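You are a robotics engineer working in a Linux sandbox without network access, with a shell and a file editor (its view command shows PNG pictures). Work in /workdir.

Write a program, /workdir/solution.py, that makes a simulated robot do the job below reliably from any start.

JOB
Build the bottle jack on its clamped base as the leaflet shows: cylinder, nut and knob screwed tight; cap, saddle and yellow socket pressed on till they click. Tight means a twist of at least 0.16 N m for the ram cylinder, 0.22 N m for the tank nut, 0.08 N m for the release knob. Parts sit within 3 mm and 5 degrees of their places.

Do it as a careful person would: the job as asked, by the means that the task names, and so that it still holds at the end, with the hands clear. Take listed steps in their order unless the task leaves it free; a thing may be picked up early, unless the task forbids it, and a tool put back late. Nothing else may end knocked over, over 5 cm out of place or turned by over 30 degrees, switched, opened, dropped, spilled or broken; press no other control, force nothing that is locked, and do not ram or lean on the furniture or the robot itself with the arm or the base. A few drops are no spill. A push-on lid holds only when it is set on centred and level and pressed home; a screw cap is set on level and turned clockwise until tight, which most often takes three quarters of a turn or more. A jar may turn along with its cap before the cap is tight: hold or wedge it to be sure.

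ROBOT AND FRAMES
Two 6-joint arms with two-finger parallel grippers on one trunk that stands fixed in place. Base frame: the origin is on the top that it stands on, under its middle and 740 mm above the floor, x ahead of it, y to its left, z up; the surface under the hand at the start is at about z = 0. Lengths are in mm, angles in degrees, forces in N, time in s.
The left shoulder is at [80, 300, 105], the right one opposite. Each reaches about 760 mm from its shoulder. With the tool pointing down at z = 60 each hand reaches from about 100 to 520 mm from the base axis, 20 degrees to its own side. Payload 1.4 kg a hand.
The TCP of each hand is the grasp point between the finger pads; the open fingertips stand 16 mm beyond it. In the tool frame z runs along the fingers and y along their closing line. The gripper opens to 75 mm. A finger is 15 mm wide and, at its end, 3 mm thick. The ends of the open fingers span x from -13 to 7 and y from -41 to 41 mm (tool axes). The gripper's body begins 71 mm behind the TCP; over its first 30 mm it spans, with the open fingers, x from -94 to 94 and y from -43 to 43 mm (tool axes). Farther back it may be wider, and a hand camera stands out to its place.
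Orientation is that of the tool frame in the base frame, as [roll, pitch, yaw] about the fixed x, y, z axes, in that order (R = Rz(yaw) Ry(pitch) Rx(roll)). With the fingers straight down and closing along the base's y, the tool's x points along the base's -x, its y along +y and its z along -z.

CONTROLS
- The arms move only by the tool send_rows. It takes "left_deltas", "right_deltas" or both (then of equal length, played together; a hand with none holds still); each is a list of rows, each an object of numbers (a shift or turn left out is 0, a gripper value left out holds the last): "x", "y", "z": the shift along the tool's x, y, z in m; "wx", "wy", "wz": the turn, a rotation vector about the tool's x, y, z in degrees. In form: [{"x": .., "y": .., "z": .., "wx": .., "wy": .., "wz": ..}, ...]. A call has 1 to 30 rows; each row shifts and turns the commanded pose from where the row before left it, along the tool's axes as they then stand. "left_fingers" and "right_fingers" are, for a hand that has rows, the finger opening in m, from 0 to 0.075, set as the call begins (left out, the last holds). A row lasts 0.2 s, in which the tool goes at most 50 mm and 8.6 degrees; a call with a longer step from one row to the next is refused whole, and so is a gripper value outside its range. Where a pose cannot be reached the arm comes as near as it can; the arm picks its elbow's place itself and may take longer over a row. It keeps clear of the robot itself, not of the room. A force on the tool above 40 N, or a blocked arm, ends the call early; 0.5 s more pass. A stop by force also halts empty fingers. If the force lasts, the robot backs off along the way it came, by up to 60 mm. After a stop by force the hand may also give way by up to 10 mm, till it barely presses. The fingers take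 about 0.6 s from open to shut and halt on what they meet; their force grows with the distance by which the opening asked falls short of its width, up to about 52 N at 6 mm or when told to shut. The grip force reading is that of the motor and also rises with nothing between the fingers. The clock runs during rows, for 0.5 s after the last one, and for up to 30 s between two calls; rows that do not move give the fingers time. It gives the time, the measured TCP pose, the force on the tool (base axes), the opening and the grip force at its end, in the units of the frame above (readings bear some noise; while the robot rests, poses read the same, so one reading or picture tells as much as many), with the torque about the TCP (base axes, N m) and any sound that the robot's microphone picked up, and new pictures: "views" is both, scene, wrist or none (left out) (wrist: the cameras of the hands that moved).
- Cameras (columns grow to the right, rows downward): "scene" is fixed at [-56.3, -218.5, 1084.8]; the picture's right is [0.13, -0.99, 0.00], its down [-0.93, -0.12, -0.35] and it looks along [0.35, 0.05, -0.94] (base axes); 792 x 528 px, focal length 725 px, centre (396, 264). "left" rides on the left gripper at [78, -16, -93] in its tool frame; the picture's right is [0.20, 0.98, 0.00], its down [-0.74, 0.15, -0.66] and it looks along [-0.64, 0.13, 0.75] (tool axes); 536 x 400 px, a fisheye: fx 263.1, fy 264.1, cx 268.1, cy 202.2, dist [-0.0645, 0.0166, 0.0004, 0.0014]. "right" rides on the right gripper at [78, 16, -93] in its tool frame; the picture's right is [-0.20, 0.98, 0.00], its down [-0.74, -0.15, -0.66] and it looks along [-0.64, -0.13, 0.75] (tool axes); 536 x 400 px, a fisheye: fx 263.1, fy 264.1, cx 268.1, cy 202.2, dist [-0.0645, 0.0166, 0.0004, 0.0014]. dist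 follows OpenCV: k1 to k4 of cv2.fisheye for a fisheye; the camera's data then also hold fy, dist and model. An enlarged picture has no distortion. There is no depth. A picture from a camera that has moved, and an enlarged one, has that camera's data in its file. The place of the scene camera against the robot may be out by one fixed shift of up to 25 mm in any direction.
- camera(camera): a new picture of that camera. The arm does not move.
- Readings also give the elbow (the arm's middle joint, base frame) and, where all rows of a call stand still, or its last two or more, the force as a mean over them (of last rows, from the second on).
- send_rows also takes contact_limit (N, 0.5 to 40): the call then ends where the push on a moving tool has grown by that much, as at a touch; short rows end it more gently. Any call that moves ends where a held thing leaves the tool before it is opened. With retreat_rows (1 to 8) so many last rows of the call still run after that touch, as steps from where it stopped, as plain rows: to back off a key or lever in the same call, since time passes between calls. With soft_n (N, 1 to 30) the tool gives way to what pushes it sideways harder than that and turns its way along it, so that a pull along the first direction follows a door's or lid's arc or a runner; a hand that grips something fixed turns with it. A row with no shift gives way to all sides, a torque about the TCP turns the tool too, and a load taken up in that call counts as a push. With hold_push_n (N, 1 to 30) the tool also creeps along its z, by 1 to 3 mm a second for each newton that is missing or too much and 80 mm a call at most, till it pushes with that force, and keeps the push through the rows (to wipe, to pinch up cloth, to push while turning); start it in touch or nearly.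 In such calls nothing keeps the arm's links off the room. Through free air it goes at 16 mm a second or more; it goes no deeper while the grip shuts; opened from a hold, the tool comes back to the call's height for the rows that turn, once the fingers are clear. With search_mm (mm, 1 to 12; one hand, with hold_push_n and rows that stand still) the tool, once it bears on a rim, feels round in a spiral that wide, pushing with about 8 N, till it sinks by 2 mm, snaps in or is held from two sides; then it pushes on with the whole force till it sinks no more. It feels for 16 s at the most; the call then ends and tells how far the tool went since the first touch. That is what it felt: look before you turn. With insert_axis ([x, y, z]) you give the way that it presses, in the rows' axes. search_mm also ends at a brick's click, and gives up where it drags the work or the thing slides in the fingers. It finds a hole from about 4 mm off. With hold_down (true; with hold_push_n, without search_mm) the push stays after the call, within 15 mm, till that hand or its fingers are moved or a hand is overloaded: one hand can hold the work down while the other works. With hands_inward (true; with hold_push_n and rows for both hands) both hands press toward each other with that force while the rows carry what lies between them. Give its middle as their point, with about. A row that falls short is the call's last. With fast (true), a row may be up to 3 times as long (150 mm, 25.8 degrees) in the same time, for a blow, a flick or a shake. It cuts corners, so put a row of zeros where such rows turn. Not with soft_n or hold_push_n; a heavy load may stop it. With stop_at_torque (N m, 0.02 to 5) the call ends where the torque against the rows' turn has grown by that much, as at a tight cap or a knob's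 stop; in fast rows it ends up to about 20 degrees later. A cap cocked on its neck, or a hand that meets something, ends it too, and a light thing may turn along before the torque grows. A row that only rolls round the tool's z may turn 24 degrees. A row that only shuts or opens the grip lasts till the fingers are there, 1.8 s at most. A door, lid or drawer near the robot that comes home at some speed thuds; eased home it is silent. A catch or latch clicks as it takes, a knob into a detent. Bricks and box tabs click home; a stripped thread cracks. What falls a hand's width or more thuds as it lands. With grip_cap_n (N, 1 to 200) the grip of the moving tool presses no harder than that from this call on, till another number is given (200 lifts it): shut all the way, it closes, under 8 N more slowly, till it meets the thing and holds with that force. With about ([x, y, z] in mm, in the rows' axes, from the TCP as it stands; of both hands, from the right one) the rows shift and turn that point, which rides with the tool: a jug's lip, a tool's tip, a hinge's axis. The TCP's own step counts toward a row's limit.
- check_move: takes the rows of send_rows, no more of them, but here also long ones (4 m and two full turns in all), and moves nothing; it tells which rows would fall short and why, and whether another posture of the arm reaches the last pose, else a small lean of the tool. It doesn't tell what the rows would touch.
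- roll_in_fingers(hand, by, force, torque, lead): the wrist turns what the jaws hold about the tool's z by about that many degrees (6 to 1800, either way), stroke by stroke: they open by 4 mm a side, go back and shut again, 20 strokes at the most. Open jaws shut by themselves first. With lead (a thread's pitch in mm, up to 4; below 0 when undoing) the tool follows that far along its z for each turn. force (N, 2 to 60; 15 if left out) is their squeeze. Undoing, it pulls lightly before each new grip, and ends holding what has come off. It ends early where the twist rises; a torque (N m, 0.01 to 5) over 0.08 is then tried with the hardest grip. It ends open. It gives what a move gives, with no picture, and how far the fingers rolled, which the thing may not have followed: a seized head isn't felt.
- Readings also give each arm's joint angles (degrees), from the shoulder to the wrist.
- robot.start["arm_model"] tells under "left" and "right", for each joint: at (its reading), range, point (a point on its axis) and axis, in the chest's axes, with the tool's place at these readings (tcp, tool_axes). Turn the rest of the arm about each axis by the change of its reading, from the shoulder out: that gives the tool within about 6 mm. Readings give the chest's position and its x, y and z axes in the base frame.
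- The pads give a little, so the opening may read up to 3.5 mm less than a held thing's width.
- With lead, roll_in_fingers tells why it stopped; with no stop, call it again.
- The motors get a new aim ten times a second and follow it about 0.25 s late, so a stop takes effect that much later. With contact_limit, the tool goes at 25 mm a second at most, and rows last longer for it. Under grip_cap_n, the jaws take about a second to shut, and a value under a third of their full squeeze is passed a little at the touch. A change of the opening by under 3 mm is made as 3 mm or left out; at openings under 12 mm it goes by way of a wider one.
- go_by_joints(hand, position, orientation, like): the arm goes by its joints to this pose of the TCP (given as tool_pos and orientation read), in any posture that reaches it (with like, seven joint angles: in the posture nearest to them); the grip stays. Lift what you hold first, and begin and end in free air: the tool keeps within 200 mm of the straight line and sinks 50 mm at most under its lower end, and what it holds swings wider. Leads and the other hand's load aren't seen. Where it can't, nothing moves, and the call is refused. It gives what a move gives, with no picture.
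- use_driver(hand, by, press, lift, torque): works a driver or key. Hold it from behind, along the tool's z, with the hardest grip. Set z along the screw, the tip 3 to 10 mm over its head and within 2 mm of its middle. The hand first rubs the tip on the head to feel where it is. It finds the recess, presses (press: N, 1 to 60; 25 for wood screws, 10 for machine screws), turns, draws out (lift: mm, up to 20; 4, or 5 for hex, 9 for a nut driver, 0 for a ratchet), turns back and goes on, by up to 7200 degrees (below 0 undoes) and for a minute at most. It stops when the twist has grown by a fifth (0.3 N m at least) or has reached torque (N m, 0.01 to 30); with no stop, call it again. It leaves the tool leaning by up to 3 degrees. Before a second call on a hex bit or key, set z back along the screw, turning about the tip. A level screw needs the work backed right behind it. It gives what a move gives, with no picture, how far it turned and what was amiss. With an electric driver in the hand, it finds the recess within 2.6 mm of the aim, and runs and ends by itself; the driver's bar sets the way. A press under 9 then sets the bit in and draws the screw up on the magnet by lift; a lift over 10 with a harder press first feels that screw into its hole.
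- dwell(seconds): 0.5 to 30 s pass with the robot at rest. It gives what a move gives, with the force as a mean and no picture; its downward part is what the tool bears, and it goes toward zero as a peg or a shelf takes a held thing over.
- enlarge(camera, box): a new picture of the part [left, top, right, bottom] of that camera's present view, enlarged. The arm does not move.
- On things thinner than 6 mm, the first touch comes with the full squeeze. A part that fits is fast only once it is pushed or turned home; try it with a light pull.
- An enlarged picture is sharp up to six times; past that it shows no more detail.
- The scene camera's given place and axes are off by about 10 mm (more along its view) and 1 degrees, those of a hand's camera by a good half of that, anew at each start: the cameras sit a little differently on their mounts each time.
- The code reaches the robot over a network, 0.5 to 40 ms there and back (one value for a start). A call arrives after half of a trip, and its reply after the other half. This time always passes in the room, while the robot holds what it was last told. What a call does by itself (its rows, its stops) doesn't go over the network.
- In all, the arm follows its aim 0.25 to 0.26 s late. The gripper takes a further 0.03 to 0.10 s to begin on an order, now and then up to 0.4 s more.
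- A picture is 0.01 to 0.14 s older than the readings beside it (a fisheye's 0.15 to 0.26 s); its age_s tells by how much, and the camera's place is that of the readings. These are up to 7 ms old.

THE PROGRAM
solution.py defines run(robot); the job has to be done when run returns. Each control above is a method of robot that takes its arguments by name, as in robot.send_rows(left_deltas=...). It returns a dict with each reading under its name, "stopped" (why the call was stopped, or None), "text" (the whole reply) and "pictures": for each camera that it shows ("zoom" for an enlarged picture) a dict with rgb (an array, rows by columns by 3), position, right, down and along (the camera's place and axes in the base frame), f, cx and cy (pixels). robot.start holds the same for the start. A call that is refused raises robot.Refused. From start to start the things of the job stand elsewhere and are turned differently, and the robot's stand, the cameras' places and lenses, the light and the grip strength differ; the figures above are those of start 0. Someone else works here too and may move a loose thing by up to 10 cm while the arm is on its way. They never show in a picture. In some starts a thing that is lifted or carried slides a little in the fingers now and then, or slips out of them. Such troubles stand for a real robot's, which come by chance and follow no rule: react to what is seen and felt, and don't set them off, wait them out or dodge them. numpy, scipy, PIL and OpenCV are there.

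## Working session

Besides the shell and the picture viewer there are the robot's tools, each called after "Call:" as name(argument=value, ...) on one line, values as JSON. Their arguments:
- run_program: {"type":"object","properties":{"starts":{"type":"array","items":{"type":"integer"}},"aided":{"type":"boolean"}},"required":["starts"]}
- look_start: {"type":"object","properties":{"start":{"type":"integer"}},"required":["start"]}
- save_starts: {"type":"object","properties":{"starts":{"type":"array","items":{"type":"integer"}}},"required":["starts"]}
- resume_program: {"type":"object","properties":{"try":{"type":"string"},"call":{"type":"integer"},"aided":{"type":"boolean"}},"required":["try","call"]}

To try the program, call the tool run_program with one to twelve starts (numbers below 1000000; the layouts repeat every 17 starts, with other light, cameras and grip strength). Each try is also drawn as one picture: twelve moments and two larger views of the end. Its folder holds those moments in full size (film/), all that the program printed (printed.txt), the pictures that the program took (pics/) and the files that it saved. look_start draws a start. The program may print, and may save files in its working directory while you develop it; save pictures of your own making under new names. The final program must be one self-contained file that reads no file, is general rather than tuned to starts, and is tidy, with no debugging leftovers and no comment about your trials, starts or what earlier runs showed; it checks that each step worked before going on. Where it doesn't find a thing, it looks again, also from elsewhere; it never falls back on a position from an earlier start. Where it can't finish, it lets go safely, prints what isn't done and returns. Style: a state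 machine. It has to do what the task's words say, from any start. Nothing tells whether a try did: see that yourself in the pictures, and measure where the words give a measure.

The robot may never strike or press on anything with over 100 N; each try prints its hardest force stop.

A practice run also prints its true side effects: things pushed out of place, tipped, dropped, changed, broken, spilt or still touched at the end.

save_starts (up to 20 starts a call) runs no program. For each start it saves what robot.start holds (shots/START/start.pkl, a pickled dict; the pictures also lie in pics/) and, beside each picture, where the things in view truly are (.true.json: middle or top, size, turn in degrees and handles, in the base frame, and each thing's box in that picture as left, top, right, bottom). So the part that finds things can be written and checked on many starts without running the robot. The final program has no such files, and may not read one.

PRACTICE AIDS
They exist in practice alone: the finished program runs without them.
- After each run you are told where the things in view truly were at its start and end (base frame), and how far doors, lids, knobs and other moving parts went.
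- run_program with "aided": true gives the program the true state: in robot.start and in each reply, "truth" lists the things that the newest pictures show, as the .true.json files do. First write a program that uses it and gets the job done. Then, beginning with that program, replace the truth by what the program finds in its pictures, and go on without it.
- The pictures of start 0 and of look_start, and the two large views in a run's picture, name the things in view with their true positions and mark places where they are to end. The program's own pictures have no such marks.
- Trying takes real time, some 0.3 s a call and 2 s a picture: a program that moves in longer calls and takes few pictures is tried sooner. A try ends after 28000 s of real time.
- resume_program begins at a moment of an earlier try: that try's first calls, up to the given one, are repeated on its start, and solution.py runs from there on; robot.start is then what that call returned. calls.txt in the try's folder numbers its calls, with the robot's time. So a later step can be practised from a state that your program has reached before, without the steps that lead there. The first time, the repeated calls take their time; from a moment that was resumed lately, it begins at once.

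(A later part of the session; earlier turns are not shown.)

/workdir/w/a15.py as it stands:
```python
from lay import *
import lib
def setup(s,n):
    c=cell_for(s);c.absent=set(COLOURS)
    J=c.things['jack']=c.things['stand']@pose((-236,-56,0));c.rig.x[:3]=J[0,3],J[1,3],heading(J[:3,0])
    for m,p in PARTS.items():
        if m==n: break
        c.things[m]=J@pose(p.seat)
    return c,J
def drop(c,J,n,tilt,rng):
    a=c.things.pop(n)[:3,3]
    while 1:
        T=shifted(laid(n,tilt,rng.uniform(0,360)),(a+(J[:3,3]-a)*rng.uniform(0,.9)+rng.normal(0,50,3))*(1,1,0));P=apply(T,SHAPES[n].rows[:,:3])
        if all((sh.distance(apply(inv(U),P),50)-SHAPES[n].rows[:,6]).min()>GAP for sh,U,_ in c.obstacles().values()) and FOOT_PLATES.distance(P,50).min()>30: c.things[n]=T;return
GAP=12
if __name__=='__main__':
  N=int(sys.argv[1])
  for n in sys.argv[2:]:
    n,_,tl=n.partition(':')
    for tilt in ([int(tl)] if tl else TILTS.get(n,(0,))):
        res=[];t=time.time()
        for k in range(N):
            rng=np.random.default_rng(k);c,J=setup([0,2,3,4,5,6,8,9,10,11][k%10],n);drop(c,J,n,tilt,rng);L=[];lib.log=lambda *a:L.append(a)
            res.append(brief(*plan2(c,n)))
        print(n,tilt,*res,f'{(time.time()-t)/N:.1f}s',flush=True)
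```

```bash
cd /workdir; cat src/d_kin.py; cat w/off.py; cat w/a24.py
```

```text
# ---------------------------------------------------------------------------
# Arm kinematics. Joint angles are zero with the upper arm upright, the forearm
# ahead and the fingers down; both arms turn about the same axes.
# ---------------------------------------------------------------------------

ARM_FOOT = {"left": np.array([60.0, 300.0, 0.0]), "right": np.array([60.0, -300.0, 0.0])}
JOINT_POINTS = np.array([(0, 0, 64.1), (20, 0, 105), (20, 0, 369), (265, 0, 429), (265, 0, 355), (265, 0, 319.75)])
JOINT_AXES = np.array([EZ, EY, EY, EY, EX, EZ])
TOOL_AT_ZERO = pose((221, 0, 188.75), np.diag([-1.0, 1.0, -1.0]))
WRIST_IN_TOOL = np.array([-44.0, 0.0, -166.25])
JOINT_LOW = np.array([-148.0, -88.0, -88.0, -178.0, -88.0, -118.0])
JOINT_HIGH = np.array([148.0, 118.0, 85.0, -2.0, 88.0, 118.0])
JOINT_STIFFNESS = np.radians([80.0, 80.0, 80.0, 10.0, 10.0, 10.0])
GRAVITY = 9.81
FRICTION = 4.5     # N that the joints' friction may add to the vertical force


def chain(hand, q):
    """Joint points, joint axes and the tool pose at these joint angles."""
    T, points, axes = pose(ARM_FOOT[hand]), [], []
    for point, axis, angle in zip(JOINT_POINTS, JOINT_AXES, q):
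        points.append(apply(T, point))
        axes.append(T[:3, :3] @ axis)
        R = rot(axis * angle)
        T = T @ pose(point - R @ point, R)
    return np.array(points), np.array(axes), T @ TOOL_AT_ZERO


def forward(hand, q):
    """The tool pose at these joint angles; q may be a stack."""
    q, T = np.radians(q), pose(ARM_FOOT[hand])
    for k, (point, axis) in enumerate(zip(JOINT_POINTS, JOINT_AXES)):
        angle, K = q[..., k, None, None], np.zeros((4, 4))
        K[:3, :3], K[:3, 3] = skew(axis), -skew(axis) @ point
        T = T @ (np.eye(4) + np.sin(angle) * K + (1 - np.cos(angle)) * (K @ K))
    return T @ TOOL_AT_ZERO


def joints_for(hand, T):
    """Joint angles for one tool pose or a stack of them; NaN where the arm is too short."""
    R = T[..., :3, :3]
    w = T[..., :3, 3] + R @ WRIST_IN_TOOL - ARM_FOOT[hand]
    yaw = np.arctan2(w[..., 1], w[..., 0])
    c, s = np.cos(yaw)[..., None], np.sin(yaw)[..., None]
    M = R * [-1, 1, -1]
    ahead, aside = c * M[..., 0, :] + s * M[..., 1, :], c * M[..., 1, :] - s * M[..., 0, :]
    pitch = np.arctan2(ahead[..., 2], M[..., 2, 2])
    r = np.hypot(w[..., 0], w[..., 1]) + 74 * np.sin(pitch) - 20
    z = w[..., 2] + 74 * np.cos(pitch) - 105
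    upper, fore, span = 264.0, math.hypot(245, 60), np.hypot(r, z)
    with np.errstate(invalid="ignore"):
        bend = np.arccos((span ** 2 - upper ** 2 - fore ** 2) / (2 * upper * fore))
    shoulder = np.arctan2(r, z) - np.arctan2(fore * np.sin(bend), upper + fore * np.cos(bend))
    elbow = bend - math.atan2(245, 60)
    return np.degrees(np.stack([yaw, shoulder, elbow, pitch - shoulder - elbow,
                                -np.arcsin(np.clip(aside[..., 2], -1, 1)),
                                np.arctan2(aside[..., 0], aside[..., 1])], -1))


def joint_margin(q):
    """Degrees left to the nearest joint limit or to the stretched elbow; below zero if out of reach."""
    margin = np.minimum(np.minimum(q - JOINT_LOW, JOINT_HIGH - q).min(-1), q[..., 2] + 58)
    return np.nan_to_num(margin, nan=-90.0)


def joint_leads(hand, q, force):
    """Degrees by which the aim must lead each soft joint for the tool to exert a force."""
    points, axes, tool = chain(hand, q)
    return np.cross(axes, tool[:3, 3] - points) @ force / 1000 / JOINT_STIFFNESS


def reading_pose(reply, hand):
    R = Rotation.from_euler("xyz", reply[hand + "_orientation"], degrees=True).as_matrix()
    return pose(reply[hand + "_tool_pos"], R)


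def rows_along(poses):
    """Rows for send_rows that lead from the first of these poses through the others."""
    rows = []
    for A, B in zip(poses, poses[1:]):
        step = inv(A) @ B
        values = np.r_[step[:3, 3] / 1000, rotvec(step)]
        rows.append({k: round(float(v), 6) for k, v in zip(("x", "y", "z", "wx", "wy", "wz"), values)})
    return rows


from lib import *
import json
def load_state(run,tag):
    d=pickle.load(open(glob.glob(f'/workdir/runs/{run}*/state_{tag}.pkl')[0],'rb'))
    recs={};f=open(glob.glob(f'/workdir/runs/{run}*/rec.pkl')[0],'rb')
    try:
        while 1: r=pickle.load(f);recs[r[0]]=r
    except EOFError: pass
    return d,recs
def make_cell(d,recs,call):
    reply={'pictures':d['lenses'],'text':''}
    last={}
    for h in HANDS:
        r=[v for k,v in recs.items() if k<=call and v[1]==h][-1];last[h]=r
        reply[h+'_tool_pos']=r[3][:3,3];reply[h+'_orientation']=Rotation.from_matrix(r[3][:3,:3]).as_euler('xyz',degrees=True);reply[h+'_gripper_width']=75
    class R: start=reply
    c=Cell(R);r=c.rig;r.mounts,r.x,r.mean,r.cov=d['mounts'],d['x'],d['mean'],d['cov'];c.things,c.built=dict(d['things']),d['built']
    for e,st,f in d['s']:
        s=None
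        if st: s=Stance(st['hand'],st['q']);s.__dict__.update(st)
        r.sightings.append(dict(expect=getattr(r,e),stance=s,fit=f,x=None))
    for h,a in c.arms.items():
        a.aim,a.load,a.held=last[h][2],last[h][6],last[h][7]
    return c
def pics_by_call(run):
    d=glob.glob(f'/workdir/runs/{run}*')[0]
    calls=[int(l.split()[0]) for l in open(d+'/calls.txt') if 'enlarge' in l]
    return dict(zip(calls,sorted(glob.glob(d+'/pics/*_zoom.png'),key=lambda f:int(os.path.basename(f).split('_')[0]))))
def load_pic(f,c=None,hand=None,sharpest=math.inf):
    j=json.load(open(f[:-3]+'json'));j['rgb']=cv2.imread(f)[:,:,::-1];p=Picture(j,sharpest)
    if c:
        p.camera,p.stance=hand,c.stance(hand)
        p.robot=np.vstack([MAST]+[link_spheres(h,a.q)[0,:12] if h==hand else a.body() for h,a in c.arms.items()])
    return p
def why_tight(c,a,T):
    names=list(c.obstacles());T=np.array(T);print('margin',a.margin(T),'unknown',c.unknown_height())
    g0=a.clearance(T,a.spheres(),names);print('self',g0)
    for n in names:
        g=a.clearance(T,a.spheres(),[m for m in names if m!=n])
        if ((g<g0-.01)&(g<30)).any(): print(n,g)
from a15 import *
lib.log=lambda *a:None
def carry(c,n,a,b):
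    arm=a.arm
    for h,x in c.arms.items(): x.q=PARKED[h].copy();x.held=None
    arm.q=arm.joints(raised(a.tool(),a.lift+4));arm.held,arm.grip,arm.width=n,inv(a.grasp),a.width;c.reply=dict(c.reply);c.reply[arm.hand+'_gripper_width']=a.width
    T=c.things.pop(n);t=time.time();p=arm.route(raised(b.tool(),b.lift));t=time.time()-t;c.things[n]=T;arm.held=None
    if p is None: return 'none'
    P=(forward(arm.hand,np.vstack([np.linspace(x,y,20) for x,y in zip(p,p[1:])]))@arm.grip@np.r_[SHAPES[n].middle,1])[:,:3]
    return f'{P[:,2].max()-max(P[0,2],P[-1,2]):.0f}/{np.linalg.norm(np.diff(P,axis=0),axis=1).sum()/10:.0f}'+f' {t:.0f}s'*(t>2)
if sys.argv[1]=='n':
  for s in map(int,sys.argv[2:]):
    o=[]
    for n in PARTS:
        c,J=setup(s,n)
        if n in c.things: o.append(n[:3]+' '+'+'.join(carry(c,n,*leg) for leg in plan2(c,n)[0]))
    print(s,*o,sep=' | ',flush=True)
else:
  for n in sys.argv[2:]:
    for tilt in TILTS[n]:
        o=[]
        for k in range(8):
            c,J=setup([0,2,3,4,5,6,8,9,10,11][k],n);drop(c,J,n,tilt,np.random.default_rng(k));o.append('+'.join(carry(c,n,*leg) for leg in plan2(c,n)[0]))
        print(n,tilt,*o,sep=' | ',flush=True)
```

```bash
cd /workdir; w/lg 034_start154 400 446 | cut -c1-170; ls runs/034_start154/ov | awk -F_ '$1>=405 && $1<=462' | tr '\n' ' '
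```

```text
400 > l 3 687.9 [-0.9 -0.1 30.8] tilt [-0.1 -0.2] F [1.1 -0.3 -0.2] L [-1.4 -0.4 4.1] Tz -0.02 w 56.8 17.7
401 > l 3 689.1 [-0.6 0. 29.8] tilt [-0.1 -0.2] F [2.2 -0.7 0.3] L [-1.8 -0.7 3.8] Tz -0.02 w 56.8 17.0
402 > l 3 690.2 [-0.2 0.1 28.] tilt [-0.1 -0.2] F [2.1 -0.4 0.6] L [-2.1 -0.8 4.3] Tz -0.02 w 56.8 17.2
403 > l 3 691.3 [0.4 -0.4 26.2] tilt [-0.1 -0.2] F [1.5 -0.4 0.2] L [-1.6 -0.7 4.8] Tz 0.01 w 56.8 17.3
404 > l 3 692.5 [0.3 -0.4 25.5] tilt [-0. -0.3] F [2.4 -0.8 0.4] L [-1.2 -0.9 4.2] Tz 0.01 w 56.8 17.4
405 > l 3 693.6 [0.3 -0.3 25.5] tilt [-0. -0.3] F [-0.2 0. 0.2] L [-0.9 -1. 2.9] Tz -0.02 w 56.8 17.1
406 > l 3 694.7 [-0.1 0.3 25.3] tilt [0. -0.4] F [-0.8 0.3 0.2] L [-1.3 -1.3 1.8] Tz 0.01 w 56.8 17.3
407 > l 3 695.8 [-0.4 0.9 25.2] tilt [0.1 -0.5] F [-0.1 0.2 0.4] L [-2.2 -0.5 0.6] Tz -0.04 w 56.8 17.2
408 > l 3 697.0 [0.3 -0.4 20.6] tilt [-0. -0.3] F [2. -0.9 0.4] L [-1.9 -0.8 3.8] Tz 0.03 w 56.8 17.8
408 entered [0.3 -0.34 2.41] [0. -0.08 18.22]
409 > l 3 698.1 [0.3 -0.4 18.8] tilt [-0. -0.3] F [2.3 -1.2 0.8] L [-1.6 -0.7 3.6] Tz 0.04 w 56.8 16.9
410 > l 3 699.2 [-0.1 0.3 18.4] tilt [0.1 -0.4] F [-1.4 0.2 0.6] L [-1.8 -0.1 2.] Tz 0.0 w 56.8 17.6
411 > l 3 700.3 [-0.2 0.3 18.3] tilt [0.1 -0.4] F [2.9 -1.5 2.5] L [-1.6 -0.6 0.1] Tz 0.01 w 56.8 17.5
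412 > l 3 701.5 [-0.2 0.4 18.2] tilt [0.1 -0.4] F [-0.1 0.2 2.8] L [-1.3 -0.4 -1.8] Tz 0.01 w 56.8 17.3
413 > l 3 702.6 [-0.3 0.4 18.1] tilt [0.2 -0.6] F [2.3 -0.7 3.8] L [-1. -0.3 -3.7] Tz 0.06 w 56.8 17.4
414 > l 3 703.7 [-0.3 0.4 18.] tilt [0.2 -0.6] F [-1.4 0.5 3.] L [-0.8 -0.2 -5.6] Tz 0.02 w 56.8 17.6
415 > l 3 704.9 [-0.3 0.5 17.8] tilt [0.2 -0.6] F [2. -1.5 5.7] L [-0.9 -0.9 -7.4] Tz 0.03 w 56.8 17.6
416 held seal 0.86 -0.0 0.51 [0. 0.01 -0. -0.12 -0.07 -0.] 0.26
416 stalled [-0.34 0.55 -0.38] -0.58
416 STATE fasten seal
417 > l 4 706.3 [-0.6 0.9 18.3] tilt [0.1 -0.7] F [0.5 -0.4 1.6] L [-0.5 0. -0.4] Tz -0.02 w 56.8 17.0
418 > l 3 cap=200 fingers=0.068 707.4 [-0.8 1.1 18.4] tilt [0.1 -0.7] F [-2.4 0.4 0.3] L [-0.8 0. -0.6] Tz 0.04 w 68.0 0.4
419 > l 8 709.6 [-0.5 1.5 75.6] tilt [-0.5 0.9] F [-0.4 0.1 -0.5] L [-1.5 0.2 4.1] Tz -0.02 w 68.0 0.1
419 STATE check seal
420 jack left 0.74 0.68 [-0.32 0.36 0.31 0.07 -0.08 0.08]
421 sight left seal 0.87 0.1 0.7 [0.55 -0.17 0.06 -0.27 0.02 -0.03] 0.32
421 CHECK seal [0.55 -0.17 0.06 -0.27 0.02 -0.03]
421 STATE next_part seal
421 SNAPSHOT cylinder 421
421 STATE locate cylinder
423 > l 11 712.8 [-110.4 -194.5 170.9] tilt [-12.8 9.9] F [4.3 0.2 2.5] L [-2.3 -1.1 4.8] Tz 0.01 w 68.0 0.0
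424 examine left cylinder [470.92 412.29 -0.19] [(0.74, 0.56, 1.0, 0), (0.33, 0.45, 1.0, 90), (0.28, 0.42, 1.0, 90)]
424 locate cylinder left [(1.07, [471.0, 412.0, 0.0], 0), (0.54, [557.0, 374.0, 16.0], 90), (0.51, [459.0, 423.0, 16.0], 90)]
425 > l 19 717.9 [-54.1 -117. 137.5] tilt [-39.1 -22.2] F [-0.1 -0.4 0.6] L [-1.6 -0.4 0.7] Tz 0.02 w 68.0 0.0
426 examine left cylinder [468.74 413.51 -0.55] [(0.82, 0.83, 1.0, 0), (0.31, 0.59, 1.0, 90), (0.32, 0.57, 1.0, 90)]
426 locate cylinder left [(1.18, [469.0, 413.0, 0.0], 0), (0.39, [557.0, 374.0, 16.0], 90), (0.38, [459.0, 423.0, 16.0], 90), (0.36, [471.0, 392.0, 16.0], 90)]
426 STATE plan cylinder
426 PLAN cylinder -0.57 [('left', 20, np.float64(70.0), [503.0, 202.0, 18.0], 0, np.int64(120))] False
426 STATE take cylinder
427 > l 3 cap=200 fingers=0.048 720.6 [-54.2 -116.9 136.7] tilt [-39.1 -22.3] F [-0.6 0.7 0.5] L [-1.3 -0.3 1.3] Tz -0.01 w 47.8 0.0
428 > l 30 727.2 [-108.9 -180.4 139.3] tilt [-16.8 10.4] F [-2.3 -1.3 -0.9] L [-1.1 0.7 1.1] Tz -0.02 w 47.8 0.1
429 > l 1 727.9 [-108.9 -180.4 139.4] tilt [-16.8 10.4] F [-1.2 -0.6 -0.1] L [-1.1 0.7 1.] Tz 0.02 w 47.8 0.1
430 sight left cylinder 0.77 0.55 1.0 [2.45 -0.03 -0.67 0.2 -0.32 -0.04] 0.98
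431 > l 8 730.2 [-122.4 -173.6 102.1] tilt [-17.1 10.4] F [0.1 -0.2 0.8] L [0. 0.6 -2.4] Tz 0.0 w 47.8 0.0
432 sight left cylinder 0.67 0.55 1.0 [-0.08 0.66 0.44 -0.1 0.33 0.15] 0.99
433 > l 11 733.1 [-132.5 -168.9 72.3] tilt [-16.9 10.3] F [-0.7 -0.4 0.8] L [0.4 0.1 -1.8] Tz 0.02 w 47.8 0.1
434 > l 3 734.2 [-133.3 -168.3 69.1] tilt [-16.7 10.2] F [-1. -0.4 0.6] L [0.4 0.4 -1.1] Tz 0.01 w 47.8 0.1
435 > l 3 cap=55 fingers=0.0 735.5 [-133.6 -167.8 67.9] tilt [-16.7 10.3] F [0.5 -0.2 0.7] L [-0.1 0.4 0.1] Tz -0.01 w 31.2 58.1
436 sight left cylinder 0.69 0.31 0.75 [-0.23 -0.06 -0.12 -0.82 1.25 0.04] 0.89
437 > l 4 737.0 [-132.8 -168. -0.4] tilt [-1.4 0.3] F [-0.5 -0.4 -2.6] L [5.2 1.2 8.4] Tz -0.01 w 31.2 57.9
438 > l 6 738.7 [-131.8 -168.6 16.2] tilt [-1.9 0.6] F [-2.8 -0.7 -4.7] L [5.5 1.5 12.9] Tz -0.01 w 31.2 57.4
439 held cylinder 0.67 0.34 0.75 [-0.1 -0.2 0.26 -0.13 0.06 0.] 0.87
440 held cylinder 0.67 0.34 0.75 [-0.02 0.04 -0.01 0. 0.02 -0.] 0.87
440 STATE carry cylinder
441 > l 30 745.6 [-7.4 2. 68.5] tilt [0.5 -2.2] F [2.6 -0.5 7.7] L [0. -3.3 -16.8] Tz 0.02 w 31.2 58.2
442 held cylinder 0.34 0.21 0.75 [-2.65 -0.88 -0.34 -0.51 1.95 -0.06] 0.59
443 held cylinder 0.47 0.16 0.76 [-9.91 -5.84 -0.96 -2.87 5.03 -0.16] 0.56
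444 held cylinder 0.49 0.26 0.7 [-0.11 0.24 8.83 -0.33 0.64 -0.02] 0.6
445 jack left 0.68 0.37 [1.39 -1.39 1.09 0.02 0.25 0.07]
446 > l 4 748.0 [-6.1 3. 66.7] tilt [1.3 -1.4] F [0.5 0.4 8.1] L [-5.1 -3.4 -23.7] Tz -0.05 w 31.2 58.3
0416_seal_held.jpg 0420_jack.jpg 0421_seal.jpg 0424_cylinder_loc.jpg 0424_cylinder_x.jpg 0426_cylinder_loc.jpg 0426_cylinder_x.jpg 0430_cylinder.jpg 0432_cylinder.jpg 0436_cylinder.jpg 0439_cylinder_held.jpg 0440_cylinder_held.jpg 0442_cylinder_held.jpg 0443_cylinder_held.jpg 0444_cylinder_held.jpg 0445_jack.jpg 0459_cylinder_held.jpg 0460_cylinder_held.jpg 0461_cylinder_held.jpg 0462_jack.jpg 
```

```bash
cd /workdir; w/lg 034_start158 368 440 | cut -c1-170
```

```text
368 > l 3 cap=200 fingers=0.048 626.5 [-431.8 -197.8 322.8] tilt [-31. 21.2] F [0.5 -0. 0.6] L [0. -0.7 -0.5] Tz 0.02 w 48.0 0.2
369 > l 24 631.9 [143.4 -54.1 139.1] tilt [17. 9.7] F [-0.6 0.5 -0.5] L [-0.2 2.9 1.4] Tz -0.01 w 48.0 0.1
370 sight left cylinder 0.72 0.56 0.94 [1.02 2.52 0.54 -0.4 -0.15 -0.01] 0.92
371 > l 4 633.4 [136.6 -57.4 139.1] tilt [16.5 9.5] F [2.9 -5.5 2.4] L [1.3 0.1 2.8] Tz 0.03 w 48.0 0.1
372 > l 8 635.5 [150.7 -48.3 103.4] tilt [17.8 10.1] F [2. -3. 1.8] L [2.4 0.4 -1.6] Tz -0.01 w 48.0 0.1
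373 sight left cylinder 0.64 0.52 0.94 [-0.83 -0.34 -0.29 0.67 0.41 -0.27] 0.9
374 > l 12 638.6 [160.6 -41.6 72.2] tilt [17. 9.5] F [-2.4 3.7 -0.4] L [1.1 0.3 -0.9] Tz -0.03 w 48.0 0.0
375 > l 3 639.7 [161. -41.2 71.2] tilt [17. 9.5] F [1.4 -2.2 0.9] L [0.9 0.1 -1.9] Tz -0.02 w 48.0 0.1
376 > l 3 640.9 [161. -41.2 70.3] tilt [17. 9.5] F [0.7 -0.5 0.5] L [0.6 -0.1 -1.9] Tz -0.02 w 48.0 0.0
377 > l 3 cap=55 fingers=0.0 642.2 [160.8 -41.7 69.6] tilt [17. 9.4] F [0.8 -1.4 1.7] L [0.9 -0.4 -1.2] Tz 0.02 w 31.3 50.9
378 sight left cylinder 0.65 0.34 0.72 [0.22 0.31 0.13 0.26 0.38 0.03] 0.82
379 > l 5 643.9 [161.2 -41.6 0.4] tilt [0.7 0.7] F [2. -2.2 -1.3] L [1.8 -4.1 10.9] Tz -0.02 w 31.3 51.3
380 > l 6 645.6 [164.9 -40.4 23.5] tilt [-0.3 0.1] F [-2.7 4.6 0.2] L [1.1 -0.6 8.4] Tz 0.01 w 31.2 51.5
381 held cylinder 0.24 0.21 0.78 [-2.71 4.52 0.45 2.97 1.79 -0.01] 0.69
382 held cylinder 0.37 0.21 0.8 [-3.22 5.31 -2.83 2.5 1.6 0.] 0.69
383 held cylinder 0.52 0.19 0.4 [-2.76 4.75 21.1 0.44 0.37 -0.] 0.62
383 STATE carry cylinder
383 SETBACK carry a pose is out of reach
383 STATE recover cylinder
384 > r 0 seconds=1 648.1 [500.5 -194.4 323.2] tilt [30.2 22.6] F [-0.3 -0.3 0.7] L [-0.5 -0.4 0.] Tz 0.0 w 68.0 0.0
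384 STATE carry cylinder
384 SETBACK carry a pose is out of reach
384 STATE recover cylinder
385 > r 0 seconds=1 649.7 [500.5 -194.5 323.2] tilt [30.2 22.5] F [0. -0.6 0.6] L [-0.5 -0.5 0.] Tz 0.02 w 68.0 0.1
385 STATE put_aside cylinder
386 > l 17 653.7 [133.3 -177.9 44.9] tilt [-4.5 -2.2] F [0.2 1.2 5.4] L [-5.3 8.6 -18.6] Tz -0.01 w 31.2 51.3
387 held cylinder 0.46 0.29 0.37 [0.43 -0.02 -2.36 0.18 -0.91 0.08] 0.66
388 held cylinder 0.49 0.28 0.35 [-0.17 0.12 1.05 0.12 -0.1 0.02] 0.65
389 held cylinder 0.55 0.23 0.42 [0.11 0.2 2.84 0.07 -0.55 0.06] 0.65
390 > l 9 656.9 [134.1 -177.8 41.3] tilt [-4.9 -2.7] F [-0.1 -1. 18.4] L [-12.5 19.3 -45.4] Tz 0.0 w 31.2 50.9
391 > l 9 659.2 [133.9 -177.9 32.8] tilt [-4.1 -2.4] F [-0.8 2.7 27.9] L [-19.3 33.3 -73.3] Tz 0.02 w 31.3 51.1
392 > l 8 661.0 [138. -172. 39.7] tilt [-5.1 -3.7] F [0.9 -4.4 7.7] L [-31.5 50.1 -111.2] Tz 0.08 w 31.4 51.4 stops so far: 1, the hardest at 42 N stopped in row 7 (left 
392 SETBACK put_aside stopped in row 7 (left hand): the force on the tool passed its limit at 42 N (the readings are from after the stop); the commanded pose is now the m
392 STATE recover cylinder
393 > r 0 seconds=1 662.5 [500.7 -194.7 323.1] tilt [30.2 22.5] F [-0.2 -0.3 -0.2] L [-0.6 -0.5 0.1] Tz 0.02 w 68.0 0.0 stops so far: 1, the hardest at 42 N
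393 STATE carry cylinder
394 > l 30 669.2 [0.3 -12.3 61.1] tilt [0.6 1.] F [2. -3.1 5.3] L [9.9 -1.4 8.8] Tz 0.03 w 31.3 50.5 stops so far: 1, the hardest at 42 N
395 held cylinder 0.26 0.24 0.57 [-1.28 0.74 -0.62 0.77 0.84 -0.01] 0.59
396 held cylinder 0.35 0.2 0.45 [-9.79 3.42 11.26 3.85 10.41 -0.21] 0.56
397 held cylinder 0.46 0.16 0.45 [2.6 -0.74 11.01 -2.05 -7.79 0.02] 0.54
398 jack left 0.7 0.77 [1.1 -0.28 0.51 0.11 0.03 0.06]
399 > l 5 671.7 [2.5 2.7 67.1] tilt [-1.4 -0.7] F [-1.1 0.3 2.9] L [3.3 2.3 -0.4] Tz 0.0 w 31.2 51.3 stops so far: 1, the hardest at 42 N
400 > l 4 673.0 [4.6 9.6 62.9] tilt [-1.2 -1.7] F [-0.3 -0.2 4.3] L [-4.8 7.2 -6.9] Tz 0.0 w 31.2 50.5 stops so far: 1, the hardest at 42 N
401 > l 5 674.5 [-4.4 2.4 46.6] tilt [0.7 -0.3] F [0. 0.6 1.2] L [-6.5 4.5 -1.] Tz -0.03 w 31.2 50.9 stops so far: 1, the hardest at 42 N
402 > l 4 675.9 [-8.6 -11.7 27.1] tilt [2.2 2.8] F [-1.7 1.9 -0.6] L [4.3 -2. 9.6] Tz -0.02 w 31.2 50.9 stops so far: 1, the hardest at 42 N
403 > l 5 677.4 [-3.4 -6.1 30.8] tilt [1.3 1.9] F [-0.4 0. -1.3] L [9.5 -5.4 14.9] Tz 0.04 w 31.2 51.9 stops so far: 1, the hardest at 42 N
404 > l 4 678.7 [-2.2 -3.7 30.1] tilt [0.7 0.9] F [1.8 -2. -0.2] L [13.5 -7. 16.8] Tz -0.03 w 31.2 51.2 stops so far: 1, the hardest at 42 N
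405 held cylinder 0.4 0.18 0.44 [-0.42 -0.83 0.06 -0.66 0.24 0.13] 0.58
406 held cylinder 0.43 0.17 0.42 [-0.93 -0.85 0.02 -0.76 0.4 0.14] 0.58
407 jack left 0.66 0.73 [0.55 1.02 0.14 -0.03 0.06 -0.1]
408 > l 3 680.6 [0.5 -1.6 28.3] tilt [-0.6 0.4] F [-0.1 -0.5 -0.4] L [15.6 -6.6 17.2] Tz -0.05 w 31.3 50.8 stops so far: 1, the hardest at 42 N
409 > l 3 681.8 [-0.1 -1.1 28.2] tilt [-0.4 0.3] F [-2.6 1. -1.3] L [17.4 -6. 17.3] Tz -0.02 w 31.3 50.6 stops so far: 1, the hardest at 42 N
410 > l 3 682.9 [1.3 2. 30.4] tilt [-0.6 -0.3] F [-3.8 1.9 -2.3] L [16.4 -4.3 14.9] Tz 0.02 w 31.3 51.3 stops so far: 1, the hardest at 42 N
411 > l 3 684.0 [2. 2.7 29.6] tilt [-0.8 -0.5] F [1.7 -3.1 0.8] L [14.1 -2.4 14.2] Tz 0.04 w 31.3 50.7 stops so far: 1, the hardest at 42 N
412 > l 3 685.1 [1.8 3. 29.2] tilt [-0.9 -0.7] F [1.2 -2. 0.9] L [11.9 -0.6 12.9] Tz 0.04 w 31.3 50.8 stops so far: 1, the hardest at 42 N
413 > l 3 686.3 [0.9 3. 28.4] tilt [-0.3 -0.4] F [-3.3 1.9 -1.9] L [9.5 0.9 13.4] Tz 0.05 w 31.3 51.1 stops so far: 1, the hardest at 42 N
414 > l 3 687.4 [0.7 2.9 28.8] tilt [-0.4 -0.6] F [2.3 -2.7 0.4] L [7.4 2. 12.8] Tz 0.06 w 31.3 51.2 stops so far: 1, the hardest at 42 N
415 > l 3 688.5 [-0.7 2. 28.2] tilt [-0.1 -0.4] F [0.2 -0.9 -0.9] L [6.4 2.2 13.2] Tz 0.02 w 31.3 50.3 stops so far: 1, the hardest at 42 N
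416 > l 3 689.6 [-0.7 2. 28.2] tilt [-0.1 -0.4] F [1.4 -1.6 -0.4] L [5. 1.9 13.2] Tz 0.0 w 31.3 50.6 stops so far: 1, the hardest at 42 N
417 > l 3 690.8 [-1.4 1.3 27.7] tilt [0. -0.4] F [0.8 -1. -1.1] L [4.6 1.5 13.6] Tz 0.01 w 31.3 50.3 stops so far: 1, the hardest at 42 N
418 > l 3 691.9 [-0.9 0.7 27.6] tilt [0.2 -0.5] F [2.8 -2.2 0.5] L [4.5 1.2 13.8] Tz 0.02 w 31.3 51.0 stops so far: 1, the hardest at 42 N
419 > l 3 693.0 [-0.9 0.7 27.6] tilt [0.2 -0.5] F [1.6 -1.4 0.] L [4.4 0.6 12.5] Tz 0.02 w 31.3 50.9 stops so far: 1, the hardest at 42 N
420 > l 3 694.2 [-1.5 -0.5 26.3] tilt [0.3 -0.3] F [2.5 -2.1 0.4] L [5.4 -0.3 12.6] Tz 0.01 w 31.3 51.3 stops so far: 1, the hardest at 42 N
421 > l 3 695.3 [-1.5 -0.4 26.1] tilt [0.4 -0.5] F [-1.6 1.3 -0.6] L [6.4 -1.3 11.5] Tz -0.05 w 31.3 51.4 stops so far: 1, the hardest at 42 N
422 > l 3 696.4 [-1.4 -0.5 25.8] tilt [0.4 -0.4] F [-3.6 2.9 -1.1] L [7.3 -2.4 10.6] Tz -0.02 w 31.3 50.4 stops so far: 1, the hardest at 42 N
423 > l 3 697.6 [-1.2 -0.3 25.4] tilt [0.7 -0.1] F [-2.8 2.3 0.3] L [8.2 -2.8 9.8] Tz -0.03 w 31.3 51.7 stops so far: 1, the hardest at 42 N
424 > l 3 698.7 [-0.7 -0.6 25.2] tilt [0.5 -0.1] F [-1.8 1.1 0.4] L [8.4 -4. 8.9] Tz 0.02 w 31.3 51.2 stops so far: 1, the hardest at 42 N
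425 > l 3 699.8 [-0.5 -0.3 24.3] tilt [0.6 0.1] F [-3.5 2.8 0.] L [9.4 -3.8 8.5] Tz -0.01 w 31.3 50.6 stops so far: 1, the hardest at 42 N
426 > l 3 701.0 [-0.5 0.1 23.6] tilt [0.7 0.1] F [-2.2 1.8 1.1] L [10. -3.7 8.] Tz -0.02 w 31.3 51.1 stops so far: 1, the hardest at 42 N
426 entered [-0.07 -0.47 5.25] [-0.45 0.56 18.39]
427 > l 3 702.1 [-0. 0.8 22.] tilt [0.6 -0.1] F [2. -1.8 2.] L [7.9 -3.1 7.6] Tz -0.04 w 31.4 50.7 stops so far: 1, the hardest at 42 N
428 > l 3 703.2 [0.4 1.4 18.5] tilt [0.2 -0.6] F [3.6 -2.9 2.4] L [6.5 -2.7 8.9] Tz 0.02 w 31.4 51.2 stops so far: 1, the hardest at 42 N
429 held cylinder 0.39 0.14 0.33 [-0.28 -0.19 0.01 -0.25 0.24 0.02] 0.56
429 stalled [0.87 0.85 0.12] -0.0
429 STATE fasten cylinder
430 > l 24 708.7 [-8.4 -6.7 5.1] tilt [1.7 2.2] F [1.2 -1.1 1.2] L [4.1 -3.4 6.8] Tz 0.09 w 31.3 51.4 stops so far: 1, the hardest at 42 N
430 stroke 0.12 -13.31 0.09 120.0 900.0
431 > l 4 710.0 [-8.4 -7. 4.6] tilt [1.7 2.] F [1.4 -0.5 4.4] L [0.4 0. 0.5] Tz 0.05 w 31.3 50.7 stops so far: 1, the hardest at 42 N
432 > l 3 cap=200 fingers=0.042 711.4 [-12. -10.6 5.3] tilt [2.3 2.6] F [0.8 -0.2 5.2] L [3.7 -3.1 0.] Tz -0.02 w 42.1 0.0 stops so far: 1, the hardest at 42 N
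433 > l 19 715.7 [1.2 -2.2 9.9] tilt [0.5 0.4] F [3.5 -3.1 1.4] L [1.5 1.1 9.1] Tz -0.05 w 42.2 0.0 stops so far: 1, the hardest at 42 N
434 > l 4 717.0 [-2.5 0.3 15.1] tilt [0.4 0.5] F [0.3 -0.4 -1.] L [1.4 -0.8 12.5] Tz -0.01 w 42.2 0.1 stops so far: 1, the hardest at 42 N
435 > l 3 718.2 [-1.6 0.9 17.9] tilt [0. 0.2] F [1.3 -1.5 0.2] L [1.5 -1.3 13.1] Tz -0.02 w 42.2 0.0 stops so far: 1, the hardest at 42 N
436 > l 3 cap=55 fingers=0.0 719.5 [-1.7 0.8 18.1] tilt [0. 0.2] F [-0.1 0.2 -0.7] L [1.6 -1.4 12.9] Tz 0.01 w 0.0 37.0 stops so far: 1, the hardest at 42 N
437 > l 3 cap=200 fingers=0.042 721.0 [-2. 1.7 18.8] tilt [0.2 -0.] F [1.1 -1.1 -0.2] L [-0.3 0.3 -0.7] Tz 0.01 w 41.9 0.1 stops so far: 1, the hardest at 42 N
437 SETBACK fasten the fingers did not close on the cylinder
437 STATE recover cylinder
438 > r 0 seconds=1 722.6 [500.8 -194.7 323.1] tilt [30.3 22.5] F [-0. 0. 0.1] L [-0.7 -0.5 0.1] Tz 0.01 w 68.0 0.0 stops so far: 1, the hardest at 42 N
439 > l 3 cap=200 fingers=0.042 723.7 [-0.1 9.5 56.4] tilt [2.5 12.] F [0.8 -0.7 -0.3] L [-0.3 0.3 -0.7] Tz 0.0 w 41.9 0.0 stops so far: 1, the hardest at 42 N
440 > l 13 726.8 [-3.1 -7.9 138.8] tilt [2.7 12.1] F [-1.2 1.1 -1.3] L [-0.3 1.1 0.3] Tz 0.0 w 41.9 0.1 stops so far: 1, the hardest at 42 N
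440 STATE check cylinder
```

```bash
cd /workdir/w; cat ov.py; python3 ov.py 034_start154 436 440 442 443 444 445 459 461; cp t.png t2.png; python3 ov.py 034_start158 373 378 381 382 383 389 395 397
```

```text
from lib import *
run=glob.glob(f'/workdir/runs/{sys.argv[1]}*')[0]
fs=sorted(glob.glob(run+'/ov/*.jpg'));sel=[]
for a in sys.argv[2:]:
    lo,_,hi=a.partition('-');sel+=[f for f in fs if int(lo)<=int(os.path.basename(f)[:4])<=int(hi or lo)]
n=len(sel);cols=min(n,3 if n<=6 else 4 if n<=12 else 6);s=min(450,1300//cols)
grid([cv2.imread(f) for f in sel],cols,(s,s))
```

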